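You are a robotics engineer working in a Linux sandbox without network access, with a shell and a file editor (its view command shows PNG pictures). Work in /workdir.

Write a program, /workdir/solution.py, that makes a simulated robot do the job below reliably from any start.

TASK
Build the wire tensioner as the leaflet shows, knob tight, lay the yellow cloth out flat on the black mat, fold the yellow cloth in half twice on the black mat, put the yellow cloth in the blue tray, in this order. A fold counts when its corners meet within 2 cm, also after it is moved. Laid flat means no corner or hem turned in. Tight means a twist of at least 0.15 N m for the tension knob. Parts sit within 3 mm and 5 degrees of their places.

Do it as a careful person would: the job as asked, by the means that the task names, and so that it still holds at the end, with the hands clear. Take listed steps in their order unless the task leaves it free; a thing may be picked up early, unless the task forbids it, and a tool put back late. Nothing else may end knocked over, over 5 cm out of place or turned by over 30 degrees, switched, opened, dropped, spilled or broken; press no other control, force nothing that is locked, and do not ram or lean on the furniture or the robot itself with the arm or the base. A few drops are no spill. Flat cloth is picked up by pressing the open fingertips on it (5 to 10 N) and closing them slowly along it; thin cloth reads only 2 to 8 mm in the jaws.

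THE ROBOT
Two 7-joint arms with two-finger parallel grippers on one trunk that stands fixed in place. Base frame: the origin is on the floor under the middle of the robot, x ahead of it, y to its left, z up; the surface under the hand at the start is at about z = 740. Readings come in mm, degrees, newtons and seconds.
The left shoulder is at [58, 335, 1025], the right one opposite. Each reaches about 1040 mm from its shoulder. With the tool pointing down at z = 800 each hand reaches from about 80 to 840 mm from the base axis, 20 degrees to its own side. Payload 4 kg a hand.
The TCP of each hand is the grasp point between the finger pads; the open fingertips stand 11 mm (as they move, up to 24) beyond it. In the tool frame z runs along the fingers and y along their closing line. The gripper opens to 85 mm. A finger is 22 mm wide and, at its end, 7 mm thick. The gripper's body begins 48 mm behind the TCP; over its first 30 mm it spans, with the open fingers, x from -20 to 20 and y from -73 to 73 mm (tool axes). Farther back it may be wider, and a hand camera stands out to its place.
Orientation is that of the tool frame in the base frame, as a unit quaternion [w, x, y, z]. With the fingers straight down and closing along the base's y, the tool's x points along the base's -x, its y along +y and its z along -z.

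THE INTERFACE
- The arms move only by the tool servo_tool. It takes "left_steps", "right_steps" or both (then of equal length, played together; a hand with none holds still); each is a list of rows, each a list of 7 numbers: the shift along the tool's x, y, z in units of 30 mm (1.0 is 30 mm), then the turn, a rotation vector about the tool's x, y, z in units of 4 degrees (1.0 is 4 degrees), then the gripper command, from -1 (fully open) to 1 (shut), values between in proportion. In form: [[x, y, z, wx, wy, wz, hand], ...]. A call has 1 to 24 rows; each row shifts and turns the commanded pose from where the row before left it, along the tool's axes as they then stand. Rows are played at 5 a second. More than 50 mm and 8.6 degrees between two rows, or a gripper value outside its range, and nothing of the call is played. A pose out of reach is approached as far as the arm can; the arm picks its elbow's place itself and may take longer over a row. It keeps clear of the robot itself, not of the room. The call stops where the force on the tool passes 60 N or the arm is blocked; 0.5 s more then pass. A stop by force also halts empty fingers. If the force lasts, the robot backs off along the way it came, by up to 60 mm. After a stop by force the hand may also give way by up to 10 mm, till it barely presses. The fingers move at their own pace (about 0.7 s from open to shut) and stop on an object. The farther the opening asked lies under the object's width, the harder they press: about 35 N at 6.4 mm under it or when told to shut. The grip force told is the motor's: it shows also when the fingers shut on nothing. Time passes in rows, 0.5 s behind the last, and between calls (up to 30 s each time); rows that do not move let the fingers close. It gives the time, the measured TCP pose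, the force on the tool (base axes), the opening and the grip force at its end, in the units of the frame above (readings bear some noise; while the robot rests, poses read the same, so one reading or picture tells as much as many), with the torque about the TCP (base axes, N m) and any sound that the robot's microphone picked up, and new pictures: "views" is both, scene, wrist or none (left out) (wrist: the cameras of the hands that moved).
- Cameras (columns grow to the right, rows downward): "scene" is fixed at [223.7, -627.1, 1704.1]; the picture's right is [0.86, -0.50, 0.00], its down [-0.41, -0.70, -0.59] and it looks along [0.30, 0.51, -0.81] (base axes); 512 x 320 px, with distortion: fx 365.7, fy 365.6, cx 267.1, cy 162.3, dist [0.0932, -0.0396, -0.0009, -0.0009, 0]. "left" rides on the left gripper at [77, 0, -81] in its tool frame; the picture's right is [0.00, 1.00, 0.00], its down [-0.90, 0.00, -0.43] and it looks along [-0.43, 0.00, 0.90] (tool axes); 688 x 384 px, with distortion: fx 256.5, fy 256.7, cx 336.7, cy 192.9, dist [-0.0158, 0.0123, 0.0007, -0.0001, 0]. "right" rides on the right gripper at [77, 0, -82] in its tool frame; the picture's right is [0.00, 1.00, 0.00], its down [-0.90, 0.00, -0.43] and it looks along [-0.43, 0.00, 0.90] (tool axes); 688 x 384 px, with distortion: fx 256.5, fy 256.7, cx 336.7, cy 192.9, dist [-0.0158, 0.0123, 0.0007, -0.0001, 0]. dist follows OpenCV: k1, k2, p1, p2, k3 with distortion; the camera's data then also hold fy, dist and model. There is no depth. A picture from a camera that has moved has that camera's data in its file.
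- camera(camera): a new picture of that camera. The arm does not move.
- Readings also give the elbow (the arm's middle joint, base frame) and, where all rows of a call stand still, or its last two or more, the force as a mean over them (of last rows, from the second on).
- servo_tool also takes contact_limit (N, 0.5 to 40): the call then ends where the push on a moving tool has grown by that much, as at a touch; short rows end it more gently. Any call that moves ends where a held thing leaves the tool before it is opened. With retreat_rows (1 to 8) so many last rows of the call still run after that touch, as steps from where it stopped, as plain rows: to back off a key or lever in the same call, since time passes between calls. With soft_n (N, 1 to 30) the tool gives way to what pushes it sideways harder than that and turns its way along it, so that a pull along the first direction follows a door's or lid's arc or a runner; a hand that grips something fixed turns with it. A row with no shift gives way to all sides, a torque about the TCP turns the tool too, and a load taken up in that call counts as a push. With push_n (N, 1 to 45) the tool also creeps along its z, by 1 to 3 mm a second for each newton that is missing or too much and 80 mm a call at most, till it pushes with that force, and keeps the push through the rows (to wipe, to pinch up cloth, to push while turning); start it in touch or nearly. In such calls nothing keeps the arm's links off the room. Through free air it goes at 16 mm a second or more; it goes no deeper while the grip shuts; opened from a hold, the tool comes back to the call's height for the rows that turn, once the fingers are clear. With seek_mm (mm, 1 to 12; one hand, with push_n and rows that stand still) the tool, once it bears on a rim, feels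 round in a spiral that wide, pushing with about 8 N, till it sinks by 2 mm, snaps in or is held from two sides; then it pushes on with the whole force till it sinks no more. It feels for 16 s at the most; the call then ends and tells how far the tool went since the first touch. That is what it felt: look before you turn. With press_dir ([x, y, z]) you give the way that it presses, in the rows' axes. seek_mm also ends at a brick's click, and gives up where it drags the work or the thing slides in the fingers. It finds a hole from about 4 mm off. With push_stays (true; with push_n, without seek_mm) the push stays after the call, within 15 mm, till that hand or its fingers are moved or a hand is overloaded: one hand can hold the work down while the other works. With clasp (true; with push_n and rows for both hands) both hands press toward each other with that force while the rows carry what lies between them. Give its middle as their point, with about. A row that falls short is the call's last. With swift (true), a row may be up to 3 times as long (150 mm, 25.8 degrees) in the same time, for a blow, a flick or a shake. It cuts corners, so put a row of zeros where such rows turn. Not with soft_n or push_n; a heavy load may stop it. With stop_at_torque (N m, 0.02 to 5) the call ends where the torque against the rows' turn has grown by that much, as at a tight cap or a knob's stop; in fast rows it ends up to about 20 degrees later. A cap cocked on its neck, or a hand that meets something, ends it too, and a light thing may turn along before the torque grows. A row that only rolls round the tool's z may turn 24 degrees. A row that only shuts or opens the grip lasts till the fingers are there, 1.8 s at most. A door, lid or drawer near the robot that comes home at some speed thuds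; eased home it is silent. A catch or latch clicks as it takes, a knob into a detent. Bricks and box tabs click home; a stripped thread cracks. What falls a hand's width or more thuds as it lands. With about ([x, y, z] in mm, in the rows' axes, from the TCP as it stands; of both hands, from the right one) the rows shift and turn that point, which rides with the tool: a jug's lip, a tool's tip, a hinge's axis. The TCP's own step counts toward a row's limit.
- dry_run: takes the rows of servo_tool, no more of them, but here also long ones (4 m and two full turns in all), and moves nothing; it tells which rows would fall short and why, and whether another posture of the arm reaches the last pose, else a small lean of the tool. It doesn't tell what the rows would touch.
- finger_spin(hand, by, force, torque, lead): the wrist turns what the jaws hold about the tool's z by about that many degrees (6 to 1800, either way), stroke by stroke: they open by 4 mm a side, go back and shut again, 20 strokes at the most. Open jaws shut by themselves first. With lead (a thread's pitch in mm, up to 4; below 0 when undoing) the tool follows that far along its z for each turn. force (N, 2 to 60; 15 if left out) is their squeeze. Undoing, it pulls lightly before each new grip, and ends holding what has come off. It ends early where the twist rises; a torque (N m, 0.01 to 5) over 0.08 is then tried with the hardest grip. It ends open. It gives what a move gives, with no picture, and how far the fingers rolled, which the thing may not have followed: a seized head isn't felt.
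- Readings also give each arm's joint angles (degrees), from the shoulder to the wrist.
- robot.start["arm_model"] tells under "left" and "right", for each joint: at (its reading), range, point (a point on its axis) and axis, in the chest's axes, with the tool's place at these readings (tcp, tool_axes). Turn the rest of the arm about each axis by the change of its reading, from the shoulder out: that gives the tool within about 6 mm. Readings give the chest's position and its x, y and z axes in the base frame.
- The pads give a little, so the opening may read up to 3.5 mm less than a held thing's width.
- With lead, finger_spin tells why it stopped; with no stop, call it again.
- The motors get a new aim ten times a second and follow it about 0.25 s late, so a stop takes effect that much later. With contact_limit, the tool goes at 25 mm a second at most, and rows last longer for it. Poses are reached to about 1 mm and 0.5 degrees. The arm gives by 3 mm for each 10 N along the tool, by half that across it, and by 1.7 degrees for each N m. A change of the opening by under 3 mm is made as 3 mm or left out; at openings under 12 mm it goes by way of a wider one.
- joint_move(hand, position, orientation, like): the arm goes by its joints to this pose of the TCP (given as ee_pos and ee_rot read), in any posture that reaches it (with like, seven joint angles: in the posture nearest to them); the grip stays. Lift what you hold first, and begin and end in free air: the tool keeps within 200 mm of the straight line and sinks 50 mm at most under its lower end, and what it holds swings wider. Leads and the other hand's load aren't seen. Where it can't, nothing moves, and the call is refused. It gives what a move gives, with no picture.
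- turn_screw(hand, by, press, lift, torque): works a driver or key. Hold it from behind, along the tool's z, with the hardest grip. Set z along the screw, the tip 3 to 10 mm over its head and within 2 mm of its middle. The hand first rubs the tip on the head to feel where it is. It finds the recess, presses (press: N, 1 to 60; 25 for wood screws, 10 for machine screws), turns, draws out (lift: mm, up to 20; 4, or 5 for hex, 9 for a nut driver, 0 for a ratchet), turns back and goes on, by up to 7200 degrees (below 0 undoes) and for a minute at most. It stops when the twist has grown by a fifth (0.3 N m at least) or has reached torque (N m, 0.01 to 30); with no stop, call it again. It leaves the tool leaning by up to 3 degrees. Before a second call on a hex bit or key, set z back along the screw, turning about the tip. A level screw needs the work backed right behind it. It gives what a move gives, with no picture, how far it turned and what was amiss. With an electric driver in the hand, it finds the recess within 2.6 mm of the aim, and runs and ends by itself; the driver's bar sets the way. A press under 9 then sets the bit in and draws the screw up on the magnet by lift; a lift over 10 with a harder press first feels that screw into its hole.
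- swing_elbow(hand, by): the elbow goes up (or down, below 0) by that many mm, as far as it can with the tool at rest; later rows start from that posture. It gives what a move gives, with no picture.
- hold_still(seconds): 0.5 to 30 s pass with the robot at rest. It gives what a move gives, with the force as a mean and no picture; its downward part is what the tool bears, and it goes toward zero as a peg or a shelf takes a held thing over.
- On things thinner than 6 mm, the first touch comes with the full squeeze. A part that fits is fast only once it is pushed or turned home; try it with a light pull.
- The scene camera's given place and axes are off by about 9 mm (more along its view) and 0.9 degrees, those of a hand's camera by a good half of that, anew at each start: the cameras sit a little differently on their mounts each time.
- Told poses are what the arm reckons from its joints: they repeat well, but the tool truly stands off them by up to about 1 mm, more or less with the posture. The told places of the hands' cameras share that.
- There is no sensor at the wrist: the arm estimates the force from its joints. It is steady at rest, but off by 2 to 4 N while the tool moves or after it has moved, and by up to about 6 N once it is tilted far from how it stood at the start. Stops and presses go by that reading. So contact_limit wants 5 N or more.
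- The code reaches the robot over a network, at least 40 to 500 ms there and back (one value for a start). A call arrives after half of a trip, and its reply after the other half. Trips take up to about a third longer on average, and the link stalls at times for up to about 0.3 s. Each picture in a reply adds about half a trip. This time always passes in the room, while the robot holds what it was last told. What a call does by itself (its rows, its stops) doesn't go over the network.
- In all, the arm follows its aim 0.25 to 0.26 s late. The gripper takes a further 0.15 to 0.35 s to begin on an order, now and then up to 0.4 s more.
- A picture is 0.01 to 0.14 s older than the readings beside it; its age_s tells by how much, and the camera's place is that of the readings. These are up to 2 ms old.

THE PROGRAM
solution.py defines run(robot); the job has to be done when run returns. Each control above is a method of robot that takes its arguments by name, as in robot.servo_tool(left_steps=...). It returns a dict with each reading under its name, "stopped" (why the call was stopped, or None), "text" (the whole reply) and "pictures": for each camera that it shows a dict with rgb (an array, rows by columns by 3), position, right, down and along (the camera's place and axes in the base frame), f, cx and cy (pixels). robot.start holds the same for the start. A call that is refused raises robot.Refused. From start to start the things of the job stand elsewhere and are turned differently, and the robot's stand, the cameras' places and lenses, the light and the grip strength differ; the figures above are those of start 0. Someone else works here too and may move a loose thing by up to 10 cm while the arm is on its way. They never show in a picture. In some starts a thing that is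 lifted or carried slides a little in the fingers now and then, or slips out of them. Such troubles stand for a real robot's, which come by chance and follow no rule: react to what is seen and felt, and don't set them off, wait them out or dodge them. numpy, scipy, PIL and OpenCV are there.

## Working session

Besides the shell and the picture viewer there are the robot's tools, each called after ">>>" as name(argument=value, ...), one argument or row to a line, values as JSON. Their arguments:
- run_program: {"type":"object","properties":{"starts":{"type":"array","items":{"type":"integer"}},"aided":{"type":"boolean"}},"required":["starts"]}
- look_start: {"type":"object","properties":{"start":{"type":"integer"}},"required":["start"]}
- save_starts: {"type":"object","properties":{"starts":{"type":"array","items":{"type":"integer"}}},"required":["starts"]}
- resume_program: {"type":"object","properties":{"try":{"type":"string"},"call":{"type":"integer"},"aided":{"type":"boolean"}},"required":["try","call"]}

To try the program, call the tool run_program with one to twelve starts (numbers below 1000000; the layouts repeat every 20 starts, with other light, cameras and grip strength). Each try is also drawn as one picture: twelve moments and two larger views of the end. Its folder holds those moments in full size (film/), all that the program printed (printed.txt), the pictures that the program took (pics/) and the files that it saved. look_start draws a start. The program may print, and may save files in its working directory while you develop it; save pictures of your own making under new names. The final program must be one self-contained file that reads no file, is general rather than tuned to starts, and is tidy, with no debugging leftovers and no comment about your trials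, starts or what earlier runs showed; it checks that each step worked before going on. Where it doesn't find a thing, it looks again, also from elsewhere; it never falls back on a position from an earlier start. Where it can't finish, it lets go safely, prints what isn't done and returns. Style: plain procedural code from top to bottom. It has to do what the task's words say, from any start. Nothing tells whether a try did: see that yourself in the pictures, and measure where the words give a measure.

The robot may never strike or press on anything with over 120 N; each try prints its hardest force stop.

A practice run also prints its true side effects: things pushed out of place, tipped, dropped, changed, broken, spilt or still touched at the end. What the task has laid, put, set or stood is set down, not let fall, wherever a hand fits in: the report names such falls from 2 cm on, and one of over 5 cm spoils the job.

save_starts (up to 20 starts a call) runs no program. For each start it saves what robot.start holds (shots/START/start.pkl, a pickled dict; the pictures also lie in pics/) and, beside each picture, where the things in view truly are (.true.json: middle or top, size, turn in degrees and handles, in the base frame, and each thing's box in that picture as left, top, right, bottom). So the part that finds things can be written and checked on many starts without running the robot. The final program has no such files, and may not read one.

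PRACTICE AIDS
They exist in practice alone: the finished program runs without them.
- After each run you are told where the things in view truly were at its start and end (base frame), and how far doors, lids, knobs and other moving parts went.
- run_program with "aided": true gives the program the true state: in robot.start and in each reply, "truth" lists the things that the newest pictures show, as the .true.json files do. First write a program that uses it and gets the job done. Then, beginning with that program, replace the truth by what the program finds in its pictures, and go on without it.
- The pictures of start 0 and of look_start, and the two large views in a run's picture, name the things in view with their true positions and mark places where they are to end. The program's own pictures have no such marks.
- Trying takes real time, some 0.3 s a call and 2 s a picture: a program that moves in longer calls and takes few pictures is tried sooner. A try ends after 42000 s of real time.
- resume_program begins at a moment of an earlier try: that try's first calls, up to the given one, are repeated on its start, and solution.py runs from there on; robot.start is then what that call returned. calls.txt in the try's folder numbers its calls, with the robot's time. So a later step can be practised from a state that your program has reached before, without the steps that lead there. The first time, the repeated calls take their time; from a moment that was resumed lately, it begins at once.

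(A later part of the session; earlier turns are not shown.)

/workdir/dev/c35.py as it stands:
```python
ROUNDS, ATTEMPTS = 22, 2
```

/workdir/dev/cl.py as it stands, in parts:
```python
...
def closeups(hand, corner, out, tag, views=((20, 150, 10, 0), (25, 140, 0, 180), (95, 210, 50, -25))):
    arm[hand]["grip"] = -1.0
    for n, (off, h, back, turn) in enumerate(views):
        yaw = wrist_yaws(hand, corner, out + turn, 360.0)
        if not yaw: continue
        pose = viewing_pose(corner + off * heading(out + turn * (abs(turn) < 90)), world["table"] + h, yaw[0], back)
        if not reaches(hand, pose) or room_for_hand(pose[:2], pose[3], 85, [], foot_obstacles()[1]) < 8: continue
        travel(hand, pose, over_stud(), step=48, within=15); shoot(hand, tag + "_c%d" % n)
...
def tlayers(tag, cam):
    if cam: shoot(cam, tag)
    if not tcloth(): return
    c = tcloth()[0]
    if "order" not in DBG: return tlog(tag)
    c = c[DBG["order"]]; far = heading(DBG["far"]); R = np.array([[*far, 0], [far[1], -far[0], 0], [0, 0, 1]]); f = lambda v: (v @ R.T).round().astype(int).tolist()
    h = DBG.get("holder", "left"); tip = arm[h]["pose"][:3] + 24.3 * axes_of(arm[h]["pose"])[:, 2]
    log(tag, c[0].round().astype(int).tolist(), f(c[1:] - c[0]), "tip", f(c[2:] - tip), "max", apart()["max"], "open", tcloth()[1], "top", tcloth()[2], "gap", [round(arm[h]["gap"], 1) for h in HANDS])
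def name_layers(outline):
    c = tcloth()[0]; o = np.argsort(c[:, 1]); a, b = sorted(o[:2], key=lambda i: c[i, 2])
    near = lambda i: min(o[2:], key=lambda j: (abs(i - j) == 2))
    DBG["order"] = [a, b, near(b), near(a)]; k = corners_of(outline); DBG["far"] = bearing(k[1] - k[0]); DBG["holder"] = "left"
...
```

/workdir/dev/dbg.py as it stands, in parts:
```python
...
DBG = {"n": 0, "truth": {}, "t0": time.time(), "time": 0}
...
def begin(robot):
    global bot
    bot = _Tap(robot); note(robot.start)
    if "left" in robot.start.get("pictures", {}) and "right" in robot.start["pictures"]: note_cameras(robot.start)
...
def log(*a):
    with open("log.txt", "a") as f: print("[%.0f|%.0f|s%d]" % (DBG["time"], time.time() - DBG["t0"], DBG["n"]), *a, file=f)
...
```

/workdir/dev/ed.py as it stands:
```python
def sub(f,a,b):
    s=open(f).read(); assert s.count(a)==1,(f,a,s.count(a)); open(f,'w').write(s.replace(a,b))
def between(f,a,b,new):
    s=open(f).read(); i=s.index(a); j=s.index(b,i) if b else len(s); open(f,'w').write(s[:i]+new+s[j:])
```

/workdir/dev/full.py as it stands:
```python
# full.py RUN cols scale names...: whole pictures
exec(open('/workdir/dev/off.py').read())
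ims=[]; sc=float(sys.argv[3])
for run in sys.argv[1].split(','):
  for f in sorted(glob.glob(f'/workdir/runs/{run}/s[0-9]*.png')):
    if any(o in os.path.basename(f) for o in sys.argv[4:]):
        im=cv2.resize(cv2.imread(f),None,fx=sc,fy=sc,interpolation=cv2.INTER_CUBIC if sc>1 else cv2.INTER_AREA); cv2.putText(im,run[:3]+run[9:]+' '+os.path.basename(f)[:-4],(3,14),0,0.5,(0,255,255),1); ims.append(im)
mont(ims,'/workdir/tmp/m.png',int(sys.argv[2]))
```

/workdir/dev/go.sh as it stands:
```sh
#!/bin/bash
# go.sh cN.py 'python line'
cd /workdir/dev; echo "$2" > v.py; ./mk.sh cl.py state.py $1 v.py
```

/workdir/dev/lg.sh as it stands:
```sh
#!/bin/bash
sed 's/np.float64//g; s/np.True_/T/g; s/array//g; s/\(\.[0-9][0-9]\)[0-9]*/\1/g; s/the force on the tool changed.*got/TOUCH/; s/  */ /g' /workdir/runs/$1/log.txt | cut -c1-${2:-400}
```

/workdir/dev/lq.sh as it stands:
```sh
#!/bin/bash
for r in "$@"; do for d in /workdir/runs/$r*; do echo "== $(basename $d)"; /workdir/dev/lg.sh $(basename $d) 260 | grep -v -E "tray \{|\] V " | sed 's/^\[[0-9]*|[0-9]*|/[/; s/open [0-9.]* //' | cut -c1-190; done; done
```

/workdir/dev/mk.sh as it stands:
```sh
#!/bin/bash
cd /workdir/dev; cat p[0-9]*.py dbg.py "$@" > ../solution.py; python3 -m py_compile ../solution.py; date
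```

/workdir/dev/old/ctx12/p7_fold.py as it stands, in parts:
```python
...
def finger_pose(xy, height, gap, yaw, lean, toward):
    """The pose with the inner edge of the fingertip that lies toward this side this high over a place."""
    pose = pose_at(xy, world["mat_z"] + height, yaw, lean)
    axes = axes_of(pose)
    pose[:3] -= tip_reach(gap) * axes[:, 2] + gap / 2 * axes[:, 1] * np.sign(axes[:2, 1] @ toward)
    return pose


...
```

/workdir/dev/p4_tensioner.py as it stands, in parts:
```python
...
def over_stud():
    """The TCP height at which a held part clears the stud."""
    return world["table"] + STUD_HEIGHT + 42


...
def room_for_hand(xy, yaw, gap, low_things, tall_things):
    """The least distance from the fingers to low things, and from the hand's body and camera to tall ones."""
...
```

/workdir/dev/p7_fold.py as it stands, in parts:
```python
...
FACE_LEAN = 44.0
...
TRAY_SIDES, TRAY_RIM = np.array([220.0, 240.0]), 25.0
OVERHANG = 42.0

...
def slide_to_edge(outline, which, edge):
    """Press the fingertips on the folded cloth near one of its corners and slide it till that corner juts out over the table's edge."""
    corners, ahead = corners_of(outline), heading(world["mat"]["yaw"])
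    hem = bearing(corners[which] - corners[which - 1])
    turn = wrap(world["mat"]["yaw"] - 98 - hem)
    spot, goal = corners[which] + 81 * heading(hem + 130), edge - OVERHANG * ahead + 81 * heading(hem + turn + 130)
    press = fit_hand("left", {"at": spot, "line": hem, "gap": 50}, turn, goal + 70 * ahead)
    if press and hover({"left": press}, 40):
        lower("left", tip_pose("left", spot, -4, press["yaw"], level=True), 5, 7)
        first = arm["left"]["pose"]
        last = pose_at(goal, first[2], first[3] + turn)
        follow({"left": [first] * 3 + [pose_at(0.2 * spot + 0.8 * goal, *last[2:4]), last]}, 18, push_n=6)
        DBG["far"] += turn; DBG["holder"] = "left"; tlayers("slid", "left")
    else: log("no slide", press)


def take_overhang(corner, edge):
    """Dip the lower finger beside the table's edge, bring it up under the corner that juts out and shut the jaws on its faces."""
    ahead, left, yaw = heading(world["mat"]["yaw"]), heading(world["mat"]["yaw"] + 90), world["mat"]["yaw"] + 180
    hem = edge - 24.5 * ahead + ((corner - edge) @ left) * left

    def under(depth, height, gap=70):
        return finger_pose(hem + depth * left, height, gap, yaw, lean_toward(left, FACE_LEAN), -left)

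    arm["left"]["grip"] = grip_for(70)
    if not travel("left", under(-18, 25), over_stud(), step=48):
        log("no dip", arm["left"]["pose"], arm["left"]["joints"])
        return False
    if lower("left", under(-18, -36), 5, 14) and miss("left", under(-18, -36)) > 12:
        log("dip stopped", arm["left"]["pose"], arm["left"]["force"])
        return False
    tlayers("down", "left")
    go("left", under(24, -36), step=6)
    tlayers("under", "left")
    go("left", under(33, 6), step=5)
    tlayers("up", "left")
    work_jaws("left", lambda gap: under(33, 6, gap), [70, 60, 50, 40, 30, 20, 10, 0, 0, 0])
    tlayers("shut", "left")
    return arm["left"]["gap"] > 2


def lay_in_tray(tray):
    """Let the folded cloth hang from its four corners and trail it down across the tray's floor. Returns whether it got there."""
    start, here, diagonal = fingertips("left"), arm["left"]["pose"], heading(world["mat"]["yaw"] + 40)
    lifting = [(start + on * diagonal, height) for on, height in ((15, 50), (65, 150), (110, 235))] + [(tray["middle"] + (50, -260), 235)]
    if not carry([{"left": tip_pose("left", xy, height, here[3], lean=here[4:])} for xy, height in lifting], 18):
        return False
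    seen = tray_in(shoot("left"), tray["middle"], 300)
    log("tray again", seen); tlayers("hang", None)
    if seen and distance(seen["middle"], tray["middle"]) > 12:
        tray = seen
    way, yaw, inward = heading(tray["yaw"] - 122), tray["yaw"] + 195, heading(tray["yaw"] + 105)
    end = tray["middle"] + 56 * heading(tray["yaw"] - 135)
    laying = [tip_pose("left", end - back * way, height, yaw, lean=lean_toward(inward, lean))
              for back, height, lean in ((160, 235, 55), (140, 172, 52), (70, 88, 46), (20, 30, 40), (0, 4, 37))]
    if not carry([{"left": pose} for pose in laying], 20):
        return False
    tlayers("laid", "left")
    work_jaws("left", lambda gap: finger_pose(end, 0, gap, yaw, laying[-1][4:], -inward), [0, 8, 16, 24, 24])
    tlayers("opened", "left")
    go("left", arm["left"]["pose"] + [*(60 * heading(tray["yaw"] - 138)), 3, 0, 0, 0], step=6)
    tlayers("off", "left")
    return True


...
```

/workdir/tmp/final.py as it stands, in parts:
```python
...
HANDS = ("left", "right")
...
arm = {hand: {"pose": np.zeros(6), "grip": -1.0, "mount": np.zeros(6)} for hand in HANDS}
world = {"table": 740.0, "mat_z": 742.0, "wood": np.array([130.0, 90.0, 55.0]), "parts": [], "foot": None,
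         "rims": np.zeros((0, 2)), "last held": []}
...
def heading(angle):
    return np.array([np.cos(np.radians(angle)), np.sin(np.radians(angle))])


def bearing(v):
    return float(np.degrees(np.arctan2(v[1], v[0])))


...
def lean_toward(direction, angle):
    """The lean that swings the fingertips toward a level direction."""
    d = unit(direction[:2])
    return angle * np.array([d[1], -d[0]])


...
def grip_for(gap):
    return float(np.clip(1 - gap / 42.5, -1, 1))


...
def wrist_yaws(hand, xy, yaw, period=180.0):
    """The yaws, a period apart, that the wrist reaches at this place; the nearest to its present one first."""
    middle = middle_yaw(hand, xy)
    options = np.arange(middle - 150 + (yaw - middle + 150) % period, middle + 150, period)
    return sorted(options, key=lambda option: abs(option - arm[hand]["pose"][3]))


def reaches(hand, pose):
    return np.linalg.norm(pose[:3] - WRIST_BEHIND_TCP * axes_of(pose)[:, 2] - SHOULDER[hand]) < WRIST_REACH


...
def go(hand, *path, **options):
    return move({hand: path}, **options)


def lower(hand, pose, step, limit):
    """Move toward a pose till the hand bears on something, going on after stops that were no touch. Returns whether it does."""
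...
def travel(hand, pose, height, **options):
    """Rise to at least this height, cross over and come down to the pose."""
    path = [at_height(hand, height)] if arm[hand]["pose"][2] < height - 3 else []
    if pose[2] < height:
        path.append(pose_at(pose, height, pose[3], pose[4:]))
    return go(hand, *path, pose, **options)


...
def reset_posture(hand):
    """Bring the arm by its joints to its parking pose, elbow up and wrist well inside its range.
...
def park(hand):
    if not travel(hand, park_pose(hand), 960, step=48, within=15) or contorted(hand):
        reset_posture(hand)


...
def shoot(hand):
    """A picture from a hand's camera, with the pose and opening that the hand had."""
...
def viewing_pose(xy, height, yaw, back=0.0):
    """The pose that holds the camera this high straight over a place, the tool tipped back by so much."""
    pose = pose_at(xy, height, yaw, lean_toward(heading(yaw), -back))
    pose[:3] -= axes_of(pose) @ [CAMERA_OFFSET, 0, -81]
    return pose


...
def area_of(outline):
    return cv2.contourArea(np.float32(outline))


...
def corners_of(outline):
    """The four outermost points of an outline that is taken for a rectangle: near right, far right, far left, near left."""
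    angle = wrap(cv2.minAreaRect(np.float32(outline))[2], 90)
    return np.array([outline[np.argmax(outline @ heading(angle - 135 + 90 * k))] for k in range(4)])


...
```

```bash
cd /workdir/dev; ./lq.sh 095 096; python3 full.py 095_start74,096_start62 4 0.65 look_down down under _up shut lay_in off
```

```text
== 095_start74
[s2] start [606, -143, 743] [[3, -5, 1], [-1, 6, 1], [8, -7, 7]] tip [[42, 22, -259], [51, 9, -253]] max 17 top 770.0 gap [85.2, 85.2]
[s4] edge [360.5 16. ] [54. 54. 53. 55. 55. 54. 36. 8. 8. 7. 8. 8. 7. 2.]
[s5] slid [326, 12, 731] [[2, -4, 6], [-1, 6, 1], [7, -5, 10]] tip [[53, 60, -10], [62, 49, -1]] max 17 top 770.0 gap [50.4, 85.2]
[s6] over [331, 13, 722] [[4, -2, 7], [-1, 7, -1], [9, -1, 12]] tip [[49, 54, -175], [59, 45, -162]] max 18 top 770.0 gap [85.2, 85.2]
[s6] corner [-32.9 0.1]
[s7] down [331, 13, 722] [[4, -2, 7], [-1, 7, -1], [9, -1, 12]] tip [[16, 8, -3], [26, 0, 10]] max 18 top 770.0 gap [70.3, 85.2]
[s8] under [332, 25, 723] [[12, 0, 14], [9, 14, 14], [18, 0, 21]] tip [[55, 12, 12], [64, -1, 19]] max 28 top 770.0 gap [70.3, 85.2]
[s9] up [336, 29, 781] [[5, -6, 2], [1, 7, 6], [9, -7, 9]] tip [[51, -1, 21], [59, -15, 24]] max 17 top 790.0 gap [70.3, 85.2]
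[s10] shut [335, 23, 773] [[2, -5, 4], [2, 9, 2], [6, -8, 11]] tip [[27, 5, 26], [31, -11, 35]] max 19 top 784.0 gap [4.0, 85.2]
[s11] tray again {'middle': ([530.2, 373.1]), 'sides': ([234.1, 218.3]), 'yaw': 4.57}
[s11] hang [577, 90, 1005] [[2, -5, 4], [2, 9, 2], [6, -9, 11]] tip [[28, 6, 26], [31, -12, 35]] max 20 top 1016.0 gap [3.6, 85.2]
[s12] laid [499, 311, 780] [[-1, -6, 4], [5, 7, 2], [2, -8, 12]] tip [[25, -3, 29], [22, -18, 39]] max 19 top 795.0 gap [4.0, 85.2]
[s13] opened [498, 315, 781] [[0, -9, 2], [3, 8, 4], [4, 1, 10]] tip [[27, -5, 28], [28, -11, 34]] max 17 top 791.0 gap [24.0, 85.2]
[s14] off [506, 294, 746] [[-3, -9, 2], [0, 10, -1], [1, 4, 1]] tip [[-5, -49, -15], [-4, -55, -13]] max 19 top 773.0 gap [24.0, 85.2]
[s14] PUT True
[s15] TRAY [506, 294, 746] [[-3, -9, 2], [0, 10, -1], [1, 4, 1]] tip [[116, 13, -269], [116, 7, -267]] max 19 top 773.0 gap [85.2, 85.2]
== 096_start62
[s2] start [584, -117, 743] [[1, 12, 2], [8, 2, 2], [1, -1, 15]] tip [[48, 25, -259], [41, 23, -246]] max 18 top 763.0 gap [85.2, 85.2]
[s4] edge [309.5 50. ] [43. 43. 44. 44. 43. 28. 4. 0. -0. -4. -4. -4. -8. -7.]
[s5] slid [281, 46, 733] [[1, 11, -3], [8, 1, 2], [1, 2, 18]] tip [[61, 50, -7], [54, 51, 9]] max 23 top 764.0 gap [49.7, 85.2]
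[s6] over [284, 46, 726] [[1, 9, -5], [8, 2, 3], [2, 6, 19]] tip [[61, 43, -166], [54, 47, -150]] max 24 top 764.0 gap [85.2, 85.2]
[s6] corner [-31.9 -4.8]
[s7] down [284, 46, 726] [[1, 9, -5], [8, 2, 3], [2, 6, 19]] tip [[21, 1, 5], [14, 5, 21]] max 24 top 764.0 gap [70.3, 85.2]
[s8] under [283, 49, 727] [[-4, 9, -4], [2, 2, 3], [5, 4, 24]] tip [[53, -4, 5], [55, -1, 26]] max 30 top 764.0 gap [70.3, 85.2]
[s9] up [289, 59, 775] [[-1, 10, 6], [9, 1, 10], [-3, -4, 14]] tip [[58, -11, 19], [46, -15, 23]] max 16 top 789.0 gap [70.3, 85.2]
[s10] shut [288, 55, 770] [[4, 11, 2], [9, 1, 11], [6, -2, 10]] tip [[32, -6, 32], [29, -8, 31]] max 15 top 783.0 gap [4.8, 85.2]
[s11] tray again {'middle': ([476.2, 440.9]), 'sides': ([234.6, 232.5]), 'yaw': 5.71}
[s11] hang [528, 163, 1002] [[4, 11, 2], [9, 1, 11], [6, -2, 10]] tip [[31, -6, 34], [28, -8, 33]] max 15 top 1013.0 gap [4.1, 85.2]
[s12] laid [449, 385, 778] [[5, 9, 2], [7, -2, 12], [4, -3, 10]] tip [[24, -15, 36], [21, -16, 34]] max 15 top 791.0 gap [4.8, 85.2]
[s13] opened [448, 389, 780] [[3, 10, 5], [8, 0, 11], [-2, -1, 15]] tip [[30, -16, 32], [19, -17, 36]] max 15 top 795.0 gap [23.5, 85.2]
[s14] off [451, 371, 745] [[3, 10, 1], [9, -1, 1], [2, -2, 9]] tip [[-2, -57, -16], [-9, -58, -8]] max 14 top 768.0 gap [23.5, 85.2]
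[s14] PUT True
[s15] TRAY [451, 371, 745] [[3, 10, 1], [9, -1, 1], [2, -2, 9]] tip [[98, 9, -269], [91, 8, -261]] max 14 top 768.0 gap [85.2, 85.2]
```

View /workdir/tmp/m.png

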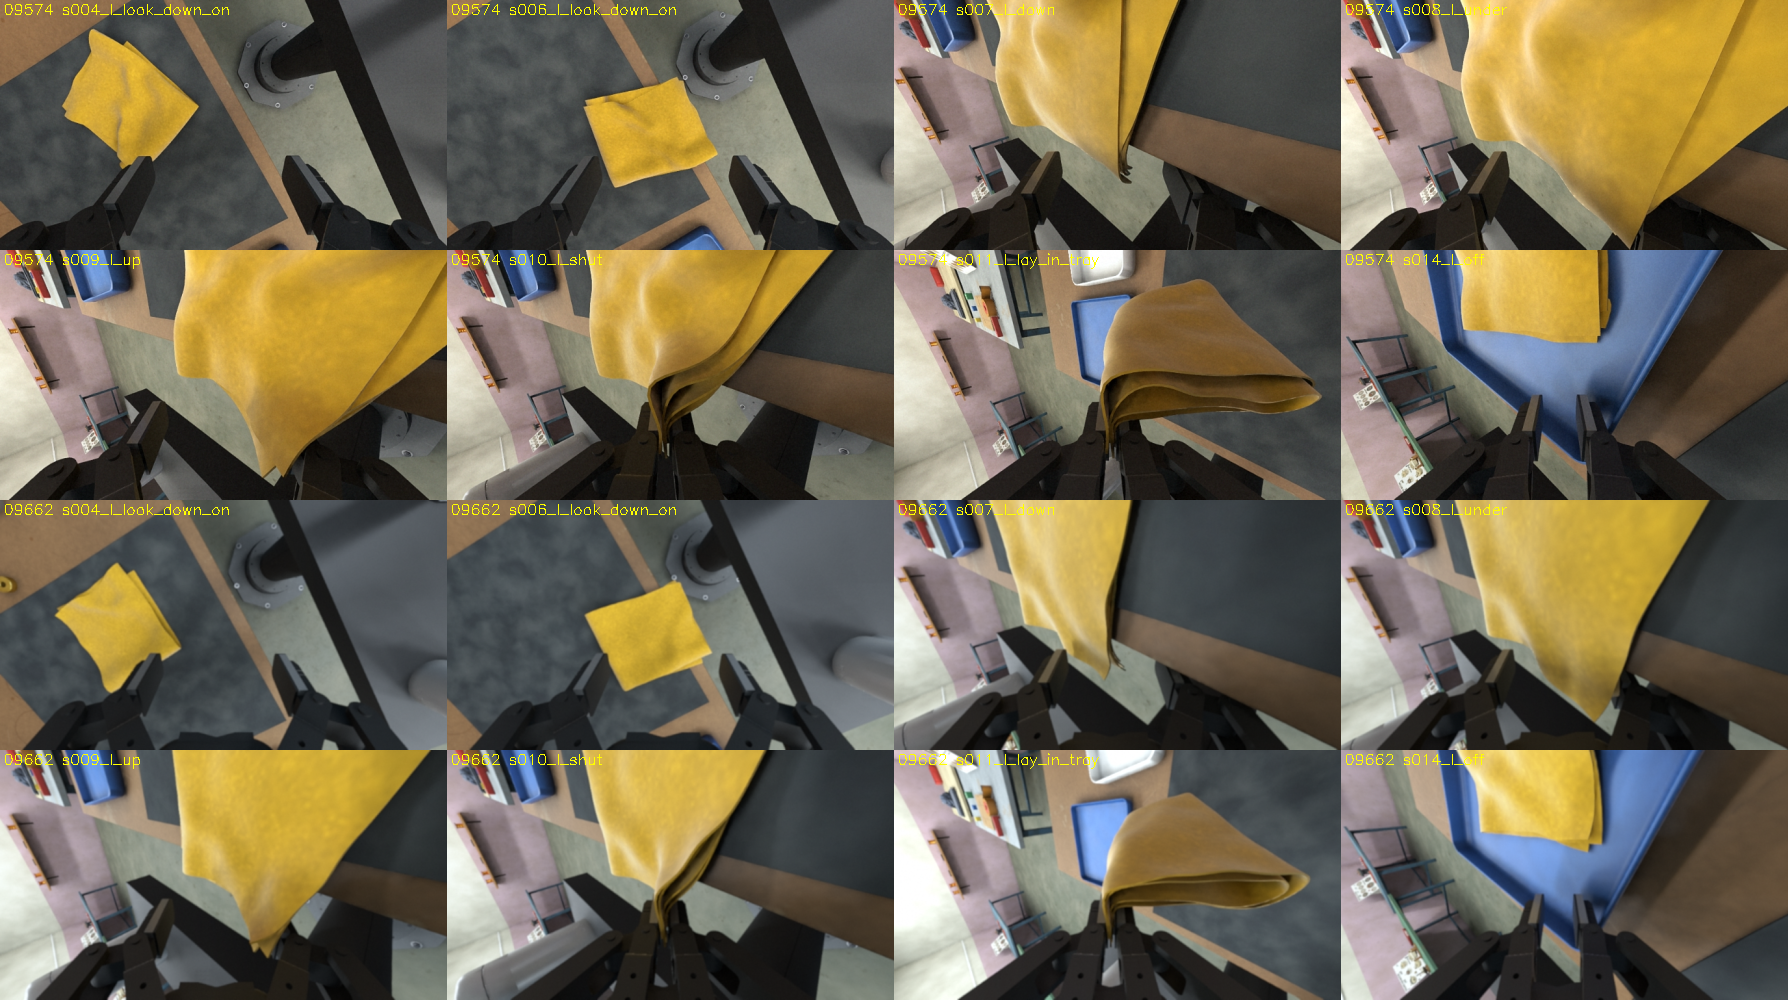

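```bash
cd /workdir/dev; for d in ../runs/076*; do echo "== $d"; grep -E "\] (shear|FOLD1|FOLD2|TRAY) " $d/log.txt | sed 's/^\[[0-9]*|[0-9]*|/[/; s/tip \[\[[^]]*\], \[[^]]*\]\] //; s/open .*//' | cut -c1-120; done
```

```text
== ../runs/076_start64
== ../runs/076_start65
== ../runs/076_start66
== ../runs/076_start67
[s64] shear -4.8 4.0 -3.6 
[s66] FOLD1 [608, -85, 743] [[6, 5, 1], [-16, -333, 6], [-20, -334, 2]] max 340 
[s80] FOLD2 [607, -63, 743] [[6, 5, 2], [6, 11, 1], [4, -3, 16]] max 20 
[s95] TRAY [584, 341, 745] [[-5, 9, 1], [-5, 10, 3], [-2, -2, 8]] max 14 
== ../runs/076_start68
== ../runs/076_start69
[s69] shear -11.5 4.0 -12.8 
[s71] shear -6.5 4.5 -8.3 
[s73] FOLD1 [599, -179, 743] [[-7, -8, 0], [-31, -339, 0], [-25, -338, 2]] max 341 
[s87] FOLD2 [596, -159, 744] [[-7, -6, -1], [2, -10, 7], [2, -5, 1]] max 13 
[s101] TRAY [435, 231, 745] [[2, -7, 0], [6, -10, 6], [4, -2, 1]] max 13 
== ../runs/076_start70
== ../runs/076_start71
[s66] shear 12.2 4.0 15.3 
[s68] shear 0.4 5.6 3.1 
[s70] shear -6.7 5.1 -4.8 
[s72] FOLD1 [593, -79, 743] [[4, 3, 2], [-4, -337, 3], [-5, -335, 0]] max 340 
[s86] FOLD2 [590, -68, 743] [[4, 1, 2], [3, 9, 2], [-11, -9, 28]] max 34 
[s101] TRAY [455, 362, 756] [[5, -6, -2], [9, 6, 3], [1, -32, 12]] max 41 
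[s143] shear 1.5 4.0 4.4 
[s145] shear -1.7 5.0 2.8 
[s147] shear -2.8 5.7 1.1 
[s149] FOLD1 [596, -78, 743] [[-1, 1, 14], [28, -335, 4], [7, -317, 0]] max 337 
[s163] FOLD2 [597, -63, 743] [[-1, 0, 14], [-10, -2, 47], [-10, -33, 39]] max 52 
== ../runs/076_start72
[s74] shear 4.5 4.0 5.8 
[s76] shear -0.7 5.3 -0.6 
[s78] shear -5.0 5.3 -5.3 
[s80] FOLD1 [599, -85, 743] [[1, -8, 1], [-16, -337, 2], [-20, -337, 0]] max 338 
[s94] FOLD2 [596, -71, 743] [[0, -6, 2], [-2, 6, 7], [-5, -8, 6]] max 14 
[s109] TRAY [502, 339, 745] [[-13, -8, 2], [-19, 4, 7], [-19, -18, 6]] max 26 
== ../runs/076_start73
[s97] shear -7.4 4.0 -9.1 
[s99] FOLD1 [604, -63, 743] [[2, -2, 3], [22, -334, 6], [24, -343, 0]] max 343 
[s113] FOLD2 [605, -38, 743] [[1, -1, 2], [6, -9, 3], [12, -19, 4]] max 22 
[s128] shear -5.4 4.0 -5.2 
[s130] FOLD1 [596, -58, 743] [[3, 7, 4], [21, -328, 3], [16, -333, 0]] max 340 
[s144] FOLD2 [597, -19, 743] [[4, 7, 5], [6, -7, 2], [11, -10, 7]] max 18 
[s162] TRAY [447, 477, 745] [[30, -9, 5], [21, -16, 3], [13, -52, 0]] max 54 
== ../runs/076_start74
[s70] shear 8.8 4.0 9.9 
[s72] shear -1.5 5.1 -1.1 
[s74] shear -4.9 5.1 -5.1 
[s76] FOLD1 [610, -164, 743] [[3, -5, 3], [-13, -344, 2], [-15, -339, 0]] max 344 
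[s90] FOLD2 [606, -143, 743] [[1, -6, 1], [1, 6, 1], [5, -9, 7]] max 17 
[s104] TRAY [628, 291, 745] [[6, -16, 11], [9, -4, 16], [16, -20, 12]] max 28 
== ../runs/076_start75
```

```bash
cd /workdir/dev; python3 - <<'E'
exec(open('/workdir/dev/ed.py').read())
f='/workdir/dev/p7_fold.py'
sub(f,'''    hem = edge - 24.5 * ahead + ((corner - edge) @ left) * left

    def under(depth, height, gap=70):
        return finger_pose(hem + depth * left, height, gap, yaw, lean_toward(left, FACE_LEAN), -left)
''','''    hem = edge + ((corner - edge) @ left) * left

    def under(depth, height, outside=24.5, gap=70):
        return finger_pose(hem + depth * left - outside * ahead, height, gap, yaw, lean_toward(left, FACE_LEAN), -left)
''')
sub(f,'go("left", under(33, 6), step=5)','go("left", under(33, 7), under(33, 7, 6), step=5)')
sub(f,'under(33, 6, gap)','under(33, 7, 6, gap)')
E
./go.sh "c38.py" 'V = "tray_job(outline)"'
```

```text
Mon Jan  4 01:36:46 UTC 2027
```

>>> resume_program(
  try="076_start74",
  call=404,
  aided=true,
)

```text
start 74: the program ran to its end; ended at 789 s after 36 calls; force stops 0; side effects: none; picture: runs/097_start74/film.png
truly, at the start (base frame, mm): tensioner foot middle [469.0, -342.0, 791.0], turned -137.0 degrees; pressure disc middle [577.0, -414.0, 744.0], turned 88.0 degrees; felt pad middle [513.0, -531.0, 745.0], turned 113.0 degrees; felt pad middle [735.0, -361.0, 745.0], turned 47.0 degrees; pressure disc middle [594.0, -339.0, 744.0], turned -137.0 degrees; buffer sleeve middle [679.0, -408.0, 751.0], turned -51.0 degrees; thrust collar middle [675.0, -245.0, 744.0], turned 8.0 degrees; tension knob middle [735.0, -263.0, 748.0], turned -120.0 degrees; yellow cloth middle [756.0, 369.0, 760.0], its own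 corners [[794.0, 441.0, 781.0], [679.0, 446.0, 745.0], [692.0, 293.0, 776.0], [810.0, 292.0, 745.0]], 25% lying open; black mat top [595.0, 0.0, 742.0], turned -90.0 degrees; tray top [526.0, 374.0, 744.0], turned -86.0 degrees; blue tray middle [526.0, 374.0, 752.0], turned -86.0 degrees
truly, at the end (base frame, mm): tensioner foot middle [470.0, -342.0, 791.0], turned -137.0 degrees; pressure disc middle [471.0, -342.0, 766.0], turned 85.0 degrees; felt pad middle [471.0, -342.0, 775.0], turned 51.0 degrees; pressure disc middle [470.0, -342.0, 794.0], turned -135.0 degrees; tension knob middle [470.0, -342.0, 837.0], turned -165.0 degrees; yellow cloth middle [540.0, 376.0, 753.0], its own corners [[497.0, 288.0, 745.0], [499.0, 289.0, 747.0], [482.0, 287.0, 745.0], [489.0, 284.0, 747.0]], 26% lying open; black mat top [595.0, 0.0, 742.0], turned -90.0 degrees; tray top [526.0, 374.0, 744.0], turned -86.0 degrees; blue tray middle [526.0, 374.0, 752.0], turned -86.0 degrees; white tub middle [753.0, 370.0, 760.0], turned -86.0 degrees
```

```bash
cd /workdir/dev; ./lq.sh 097 | tail -9
```

```text
[s9] up [352, 25, 782] [[5, -3, 4], [4, 13, 6], [8, -2, 11]] tip [[58, 7, 21], [62, -8, 26]] max 16 top 793.0 gap [70.3, 85.2]
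[s10] shut [350, 19, 778] [[3, 0, 4], [4, 15, 2], [6, 2, 11]] tip [[34, 15, 30], [36, 2, 39]] max 16 top 789.0 gap [4.0, 85.2]
[s11] tray again {'middle': ([530.7, 367.4]), 'sides': ([233.8, 230. ]), 'yaw': 4.63}
[s11] hang [574, 86, 1007] [[3, 1, 4], [5, 15, 2], [6, 2, 12]] tip [[34, 14, 30], [35, 1, 40]] max 17 top 1019.0 gap [4.0, 85.2]
[s12] laid [498, 307, 785] [[2, 0, 5], [9, 14, 2], [5, 1, 12]] tip [[34, 5, 32], [30, -8, 42]] max 17 top 797.0 gap [4.0, 85.2]
[s13] opened [496, 308, 784] [[1, -1, 4], [10, 12, -1], [9, 6, 7]] tip [[42, 0, 25], [41, -6, 33]] max 16 top 796.0 gap [24.0, 85.2]
[s14] off [497, 288, 745] [[-1, -2, 2], [3, 15, 0], [5, 7, 2]] tip [[6, -36, -17], [8, -43, -15]] max 17 top 774.0 gap [24.0, 85.2]
[s14] PUT True
[s15] TRAY [497, 288, 745] [[-1, -2, 2], [3, 15, 0], [5, 7, 2]] tip [[126, 26, -269], [128, 18, -267]] max 17 top 774.0 gap [85.2, 85.2]
```

```bash
cd /workdir/dev; cat > c42.py <<'E'
def run(robot):
    begin(robot)
    for hand in HANDS: reset_posture(hand)
    world["mat_z"], world["table"] = 742.3, 740.3
    way = heading(90)
    go("left", viewing_pose(np.array([210., -35]), 740 + 280, 60, 15), step=48, within=15); log(arm["left"]["pose"], arm["left"]["joints"])
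    for h, gap, lean, y in ((-36, 70, 44, -53), (-28, 60, 44, -53), (-24, 55, 44, -53), (-20, 50, 44, -53), (-28, 66, 36, -53), (-22, 60, 36, -53), (-22, 60, 44, -100)):
        arm["left"]["grip"] = grip_for(gap)
        P = lambda x, h: finger_pose(np.array([x, y]), h, gap, 180, lean_toward(way, lean), -way)
        ok = go("left", P(186, 60), P(186, 20), step=40)
        a = lower("left", P(186, h), 5, 12)
        b = lower("left", P(204, h), 1.5, 8); f = arm["left"]["force"].copy(); x1 = arm["left"]["pose"][0]
        go("left", P(186, h), step=5)
        c = lower("left", P(166, h), 1.5, 8); x2 = arm["left"]["pose"][0]
        log(h, gap, lean, y, ok, a, b, round(x1, 1), f, c, round(x2, 1), arm["left"]["force"], arm["left"]["joints"])
        go("left", P(186, h), step=5)
    go("left", P(186, 100))
E
./mk.sh cl.py c42.py
```

```text
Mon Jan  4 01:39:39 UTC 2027
```

>>> run_program(
  starts=[9],
  aided=true,
)

```text
start 9: the program ran to its end; ended at 118 s after 52 calls; force stops 0; side effects: none; picture: runs/098_start9/film.png
truly, at the start (base frame, mm): tensioner foot middle [307.0, -328.0, 793.0], turned -114.0 degrees; pressure disc middle [574.0, -379.0, 744.0], turned -83.0 degrees; felt pad middle [567.0, -441.0, 745.0], turned 128.0 degrees; felt pad middle [344.0, -442.0, 745.0], turned 28.0 degrees; pressure disc middle [482.0, -363.0, 744.0], turned -120.0 degrees; buffer sleeve middle [570.0, -521.0, 751.0], turned -25.0 degrees; thrust collar middle [432.0, -520.0, 744.0], turned 115.0 degrees; tension knob middle [344.0, -547.0, 748.0], turned 75.0 degrees; yellow cloth middle [635.0, 286.0, 760.0], its own corners [[691.0, 345.0, 781.0], [583.0, 381.0, 745.0], [553.0, 231.0, 776.0], [666.0, 198.0, 745.0]], 24% lying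 open; black mat top [445.0, -50.0, 742.0], turned -90.0 degrees; tray top [368.0, 315.0, 744.0], turned -93.0 degrees; blue tray middle [368.0, 315.0, 752.0], turned -93.0 degrees; white tub middle [634.0, 287.0, 760.0], turned -102.0 degrees
truly, at the end (base frame, mm): tensioner foot middle [307.0, -328.0, 793.0], turned -114.0 degrees; pressure disc middle [574.0, -379.0, 744.0], turned -83.0 degrees; felt pad middle [567.0, -441.0, 745.0], turned 128.0 degrees; felt pad middle [344.0, -442.0, 745.0], turned 28.0 degrees; pressure disc middle [482.0, -363.0, 744.0], turned -120.0 degrees; buffer sleeve middle [570.0, -521.0, 751.0], turned -25.0 degrees; thrust collar middle [432.0, -520.0, 744.0], turned 115.0 degrees; tension knob middle [344.0, -547.0, 748.0], turned 75.0 degrees; yellow cloth middle [635.0, 286.0, 760.0], its own corners [[691.0, 345.0, 781.0], [583.0, 381.0, 745.0], [553.0, 231.0, 776.0], [666.0, 198.0, 745.0]], 24% lying open; black mat top [445.0, -50.0, 742.0], turned -90.0 degrees; tray top [368.0, 315.0, 744.0], turned -93.0 degrees
```

```bash
cd /workdir/dev; cat ../runs/098*/log.txt | cut -c1-220
```

```text
[15|8|s0] [237.   12.  921.7  59.9 -12.9   7.4] [  6.1  22.7 -55.3 117.7   8.1  41.9  56.3]
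[33|17|s0] -36 70 44 -53 True False True 196.3 [-1.8  0.   2.2] False 178.9 [ 0.5 -1.5  0.8] [ 78.1  65.9  -0.4  71.7   8.3  86.  -82.9]
[47|26|s0] -28 60 44 -53 True False True 196.9 [-1.3 -1.2  1.4] False 177.7 [ 0.4 -1.2  0.2] [ 78.6  65.8   0.2  70.2   7.7  87.6 -82.3]
[61|34|s0] -24 55 44 -53 True False True 196.8 [-1.5 -0.8  0.3] False 177.2 [ 1.2 -0.7  1. ] [ 79.   65.7   0.8  69.6   7.1  88.1 -82.1]
[75|42|s0] -20 50 44 -53 True False True 196.8 [-1.  -1.1  0.1] False 177.2 [0.4 0.5 2.3] [ 79.3  65.7   1.4  68.9   6.6  88.9 -82. ]
[89|50|s0] -28 66 36 -53 True False True 196.6 [-1.9 -0.4  2.1] False 176.9 [-0.1 -0.4  0.5] [ 78.3  59.5   1.1  80.8   6.3  75.5 -81.6]
[102|57|s0] -22 60 36 -53 True False True 199.3 [-2.1  0.5  0.8] False 176.3 [ 0.  -0.4  1.6] [ 78.8  58.9   1.5  80.7   6.3  76.  -81.4]
[116|65|s0] -22 60 44 -100 True False True 196.6 [-1.8 -0.8  2.6] False 177.3 [ 0.  -1.3  1.3] [ 80.4  70.4   2.7  56.5   5.3  96.6 -80.9]
```

```bash
cd /workdir/dev; python3 - <<'E'
exec(open('/workdir/dev/ed.py').read())
f='/workdir/dev/p7_fold.py'
sub(f,'''    hem = edge + ((corner - edge) @ left) * left

    def under(depth, height, outside=24.5, gap=70):
        return finger_pose(hem + depth * left - outside * ahead, height, gap, yaw, lean_toward(left, FACE_LEAN), -left)
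''','''    hem = edge - 17.5 * ahead + ((corner - edge) @ left) * left

    def under(depth, height, gap=70):
        return finger_pose(hem + depth * left, height, gap, yaw, lean_toward(left, FACE_LEAN), -left)
''')
sub(f,'go("left", under(33, 7), under(33, 7, 6), step=5)','go("left", under(33, 6), step=5)')
sub(f,'under(33, 7, 6, gap)','under(33, 6, gap)')
sub(f,'OVERHANG = 42.0','OVERHANG = 39.0')
sub(f,'world["mat"]["yaw"] - 98 - hem','world["mat"]["yaw"] - 95 - hem')
sub(f,'(tray["middle"] + (50, -260), 235)','(tray["middle"] + (50, -310), 235)')
E
./go.sh "c38.py" 'V = "tray_job(outline)"'
```

```text
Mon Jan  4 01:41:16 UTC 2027
```

>>> resume_program(
  try="076_start74",
  call=404,
  aided=true,
)

```text
start 74: the program ran to its end; ended at 791 s after 37 calls; force stops 0; side effects: none; picture: runs/099_start74/film.png
truly, at the start (base frame, mm): tensioner foot middle [469.0, -342.0, 791.0], turned -137.0 degrees; pressure disc middle [577.0, -414.0, 744.0], turned 88.0 degrees; felt pad middle [513.0, -531.0, 745.0], turned 113.0 degrees; felt pad middle [735.0, -361.0, 745.0], turned 47.0 degrees; pressure disc middle [594.0, -339.0, 744.0], turned -137.0 degrees; buffer sleeve middle [679.0, -408.0, 751.0], turned -51.0 degrees; thrust collar middle [675.0, -245.0, 744.0], turned 8.0 degrees; tension knob middle [735.0, -263.0, 748.0], turned -120.0 degrees; yellow cloth middle [756.0, 369.0, 760.0], its own corners [[794.0, 441.0, 781.0], [679.0, 446.0, 745.0], [692.0, 293.0, 776.0], [810.0, 292.0, 745.0]], 25% lying open; black mat top [595.0, 0.0, 742.0], turned -90.0 degrees; tray top [526.0, 374.0, 744.0], turned -86.0 degrees; blue tray middle [526.0, 374.0, 752.0], turned -86.0 degrees
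truly, at the end (base frame, mm): tensioner foot middle [470.0, -342.0, 791.0], turned -137.0 degrees; pressure disc middle [471.0, -342.0, 766.0], turned 85.0 degrees; felt pad middle [471.0, -342.0, 775.0], turned 51.0 degrees; pressure disc middle [470.0, -342.0, 794.0], turned -135.0 degrees; tension knob middle [470.0, -342.0, 837.0], turned -165.0 degrees; yellow cloth middle [544.0, 378.0, 753.0], its own corners [[496.0, 291.0, 745.0], [501.0, 293.0, 747.0], [486.0, 292.0, 745.0], [491.0, 289.0, 747.0]], 25% lying open; black mat top [595.0, 0.0, 742.0], turned -90.0 degrees; tray top [526.0, 374.0, 744.0], turned -86.0 degrees; blue tray middle [526.0, 374.0, 752.0], turned -86.0 degrees; white tub middle [753.0, 370.0, 760.0], turned -86.0 degrees
```

>>> resume_program(
  try="076_start72",
  call=464,
  aided=true,
)

```text
start 72: the program ran to its end; ended at 976 s after 36 calls; force stops 0; side effects: none; picture: runs/100_start72/film.png
truly, at the start (base frame, mm): tensioner foot middle [411.0, -223.0, 791.0], turned -16.0 degrees; pressure disc middle [368.0, -351.0, 744.0], turned -94.0 degrees; felt pad middle [426.0, -445.0, 745.0], turned -41.0 degrees; felt pad middle [451.0, -339.0, 745.0], turned -40.0 degrees; pressure disc middle [633.0, -401.0, 744.0], turned -124.0 degrees; buffer sleeve middle [563.0, -366.0, 751.0], turned 67.0 degrees; thrust collar middle [556.0, -221.0, 744.0], turned -55.0 degrees; tension knob middle [513.0, -309.0, 748.0], turned 173.0 degrees; yellow cloth middle [759.0, 366.0, 760.0], its own corners [[760.0, 447.0, 781.0], [656.0, 399.0, 745.0], [736.0, 269.0, 776.0], [841.0, 322.0, 745.0]], 25% lying open; black mat top [495.0, 50.0, 742.0], turned -90.0 degrees; tray top [417.0, 417.0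, 744.0], turned -96.0 degrees; blue tray middle [417.0, 417.0, 752.0], turned -96.0 degrees
truly, at the end (base frame, mm): tensioner foot middle [411.0, -223.0, 791.0], turned -15.0 degrees; pressure disc middle [411.0, -223.0, 766.0], turned -90.0 degrees; felt pad middle [411.0, -222.0, 775.0], turned -32.0 degrees; pressure disc middle [411.0, -223.0, 794.0], turned -110.0 degrees; buffer sleeve middle [411.0, -222.0, 809.0], turned 71.0 degrees; tension knob middle [411.0, -223.0, 837.0], turned 140.0 degrees; yellow cloth middle [435.0, 424.0, 751.0], its own corners [[372.0, 344.0, 745.0], [379.0, 345.0, 747.0], [364.0, 346.0, 748.0], [375.0, 348.0, 750.0]], 26% lying open; tray top [417.0, 418.0, 744.0], turned -96.0 degrees; blue tray middle [417.0, 418.0, 752.0], turned -96.0 degrees; white tub middle [757.0, 366.0, 760.0], turned -59.0 degrees
```

```bash
cd /workdir/dev; ./lq.sh 099 100 | grep -E "==|start|over|up|shut|again|laid|TRAY|!!"; for d in ../runs/048* ../runs/06[2-8]*; do echo "== $d"; grep -E "\] (shear|FOLD1) " $d/log.txt | sed 's/^\[[0-9]*|[0-9]*|/[/; s/tip \[\[[^]]*\], \[[^]]*\]\] //; s/open .*//' | cut -c1-120 | tail -2; done 2>/dev/null | head -50
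```

```text
== 099_start74
[s2] start [606, -143, 743] [[3, -5, 1], [-1, 6, 1], [8, -7, 7]] tip [[42, 22, -259], [51, 9, -253]] max 17 top 770.0 gap [85.2, 85.2]
[s6] over [332, 13, 723] [[3, -2, 8], [0, 7, 0], [9, -3, 13]] tip [[48, 54, -172], [57, 45, -159]] max 19 top 770.0 gap [85.2, 85.2]
[s9] up [337, 27, 780] [[2, -6, 5], [0, 7, 8], [5, -8, 13]] tip [[52, 8, 22], [58, -8, 27]] max 17 top 793.0 gap [70.3, 85.2]
[s10] shut [337, 22, 775] [[2, -4, 4], [2, 10, 2], [6, -6, 11]] tip [[29, 13, 28], [33, -3, 37]] max 18 top 786.0 gap [4.0, 85.2]
[s11] tray again {'middle': ([528.4, 364.8]), 'sides': ([239.1, 234.2]), 'yaw': 4.39}
[s12] laid [494, 308, 783] [[0, -5, 4], [5, 9, 2], [1, -6, 11]] tip [[29, 4, 31], [26, -11, 40]] max 18 top 794.0 gap [4.0, 85.2]
[s15] TRAY [496, 291, 745] [[-2, -5, 2], [0, 10, 0], [2, 5, 2]] tip [[119, 28, -270], [121, 23, -268]] max 15 top 773.0 gap [85.2, 85.2]
== 100_start72
[s2] start [596, -71, 743] [[1, -6, 2], [-3, 5, 7], [-4, -9, 6]] tip [[101, 10, -252], [100, -4, -253]] max 14 top 770.0 gap [84.8, 85.1]
[s6] over [232, 47, 725] [[1, -4, 7], [-3, 8, 5], [-4, -5, 12]] tip [[45, 55, -166], [44, 42, -159]] max 15 top 769.0 gap [85.1, 85.1]
[s9] up [237, 60, 778] [[1, -8, 4], [-5, 4, 11], [-2, -9, 6]] tip [[49, 4, 23], [52, -9, 18]] max 16 top 789.0 gap [70.4, 85.1]
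[s10] shut [238, 57, 773] [[1, -5, 2], [1, 9, 2], [-2, -6, 3]] tip [[27, 10, 27], [25, -5, 28]] max 15 top 777.0 gap [4.5, 85.1]
[s11] tray again {'middle': ([418.1, 411.3]), 'sides': ([242.8, 235. ]), 'yaw': -6.22}
[s12] laid [373, 359, 779] [[0, -6, 2], [3, 8, 2], [-3, -6, 3]] tip [[25, 6, 30], [20, -7, 31]] max 15 top 782.0 gap [4.5, 85.1]
[s15] TRAY [372, 344, 745] [[-2, -7, 2], [-1, 8, 3], [-4, -3, 5]] tip [[115, 52, -266], [112, 41, -264]] max 15 top 768.0 gap [84.8, 85.1]
== ../runs/048_start52
[s44] shear -4.4 4.0 -5.9 
[s46] FOLD1 [[596, -102, 756], [591, -97, 750], [539, 231, 743], [541, 229, 747]] 0.52 756.0 [85.2, 84.8]
== ../runs/048_start53
[s38] shear 8.6 14.0 9.2 
[s42] FOLD1 [[535, 271, 749], [536, 254, 743], [597, -67, 743], [600, -62, 744]] 0.52 756.0 [85.0, 85.0]
== ../runs/048_start54
[s36] shear -4.8 5.8 -4.7 
[s38] FOLD1 [[552, 170, 746], [551, 169, 744], [610, -164, 743], [612, -161, 743]] 0.53 755.0 [85.3, 85.3]
== ../runs/048_start55
[s30] shear -3.8 4.0 -6.0 
[s32] FOLD1 [[593, -156, 744], [590, -151, 743], [537, 175, 743], [544, 176, 748]] 0.52 757.0 [85.1, 85.1]
== ../runs/048_start56
[s32] shear -3.8 4.4 -3.0 
[s34] FOLD1 [[537, 205, 745], [535, 203, 743], [598, -132, 743], [599, -130, 744]] 0.53 757.0 [84.8, 85.2]
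== ../runs/048_start57
[s34] shear -6.8 4.0 -8.7 
[s36] FOLD1 [[601, -139, 743], [588, -136, 743], [536, 194, 743], [541, 194, 751]] 0.53 759.0 [85.2, 84.8]
== ../runs/048_start58
[s38] shear -5.9 4.0 -9.0 
[s40] FOLD1 [[599, -68, 747], [596, -62, 743], [534, 265, 743], [538, 264, 753]] 0.53 755.0 [85.3, 85.3]
== ../runs/048_start59
[s30] shear -3.6 4.0 -4.4 
[s32] FOLD1 [[598, -163, 744], [594, -159, 743], [539, 172, 743], [545, 170, 748]] 0.53 757.0 [84.8, 85.2]
== ../runs/048_start60
[s41] shear -3.6 6.0 -5.4 
[s43] FOLD1 [[600, -67, 748], [599, -66, 750], [540, 271, 749], [540, 269, 745]] 0.52 761.0 [85.1, 85.1]
== ../runs/048_start61
[s40] shear -5.6 5.7 -5.4 
[s42] FOLD1 [[602, -116, 743], [602, -109, 744], [542, 227, 744], [542, 220, 743]] 0.52 762.0 [85.1, 85.1]
== ../runs/048_start62
[s28] shear -5.7 4.0 -1.8 
[s30] FOLD1 [[600, -117, 745], [595, -107, 743], [532, 218, 743], [540, 215, 748]] 0.53 757.0 [85.2, 85.2]
== ../runs/048_start63
[s40] shear -4.5 6.2 -5.7 
[s42] FOLD1 [[611, -117, 743], [611, -109, 743], [553, 220, 752], [554, 217, 744]] 0.52 760.0 [85.2, 84.8]
== ../runs/062_start62
== ../runs/063_start62
== ../runs/064_start62
== ../runs/065_start62
== ../runs/066_start62
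== ../runs/067_start62
[s2] FOLD1 [595, -107, 743] [[4, 10, 2], [-22, -326, 5], [-29, -330, 0]] max 342 
== ../runs/068_start62
[s2] FOLD1 [595, -107, 743] [[4, 10, 2], [-22, -326, 5], [-29, -330, 0]] max 342 
```

```bash
cd /workdir/dev; python3 - <<'E'
exec(open('/workdir/dev/ed.py').read())
between('/workdir/dev/cl.py','def closeups','def truly_met','''def closeups(corner, out, tag, views=((15, 150, 10), (85, 140, 20))):
    arm["left"]["grip"] = -1.0
    for n, (off, h, back) in enumerate(views):
        yaw = wrist_yaws("left", corner, out + 180, 360.0)
        if not yaw: continue
        pose = viewing_pose(corner + off * heading(out), world["table"] + h, yaw[0], back)
        if not reaches("left", pose) or room_for_hand(pose[:2], pose[3], 85, [], [(world["leaflet"], -35)]) < 8: log("no closeup", n); continue
        travel("left", pose, over_stud(), step=48, within=15); shoot("left", tag + "_d%d" % n)
def peek(tag, outline):
    if outline is None: return log(tag, None)
    if tag == "FOLD1": name_layers(outline)
    DBG["holder"] = "left"
    tlayers(tag, None); c = corners_of(outline)
    if tag == "FOLD1" and 0.42 < area_of(outline) / 340 / 300 < 0.62:
        park("right"); closeups(c[1], bearing(c[1] - c[0]) - 45, tag, ((50, 150, 15),)); closeups(c[2], bearing(c[2] - c[3]) + 45, tag, ((50, 150, 15),))
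    if tag in ("FOLD2", "TRAY") and 0.2 < area_of(outline) / 340 / 300 < 0.34:
        k = int(tag == "FOLD2"); park("right"); closeups(c[k], bearing(c[k] - c[k + 2]), tag)
''')
E
sed -n '/^def room_for_hand/,/^def /p' p3_parts.py p4_tensioner.py; sed -n '/^def over_stud/,/^def /p' p*.py; ./mk.sh cl.py c35.py
```

```text
def room_for_hand(xy, yaw, gap, low_things, tall_things):
    """The least distance from the fingers to low things, and from the hand's body and camera to tall ones."""
    room = 40.0
    shapes = [(low_things, (0, 0), (11, gap / 2 + 9)), (tall_things, (0, 0), (22, gap / 2 + 38)),
              (tall_things, (0, 0), (42, 42)), (tall_things, (-65, 0), (35, 25))]
    for things, middle, half_sides in shapes:
        for points, radius in things:
            if len(points):
                offsets = np.atleast_2d(points)[:, :2] - xy[:2]
                local = np.column_stack([offsets @ heading(yaw), offsets @ heading(yaw + 90)]) - middle
                beyond = np.abs(local) - half_sides
                outside = np.linalg.norm(np.maximum(beyond, 0), axis=1) + np.minimum(beyond.max(1), 0)
                room = min(room, outside.min() - radius)
    return room


def plate_points():
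def over_stud():
    """The TCP height at which a held part clears the stud."""
    return world["table"] + STUD_HEIGHT + 42


def remember(picture, centre, half):
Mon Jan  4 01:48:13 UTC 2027
```

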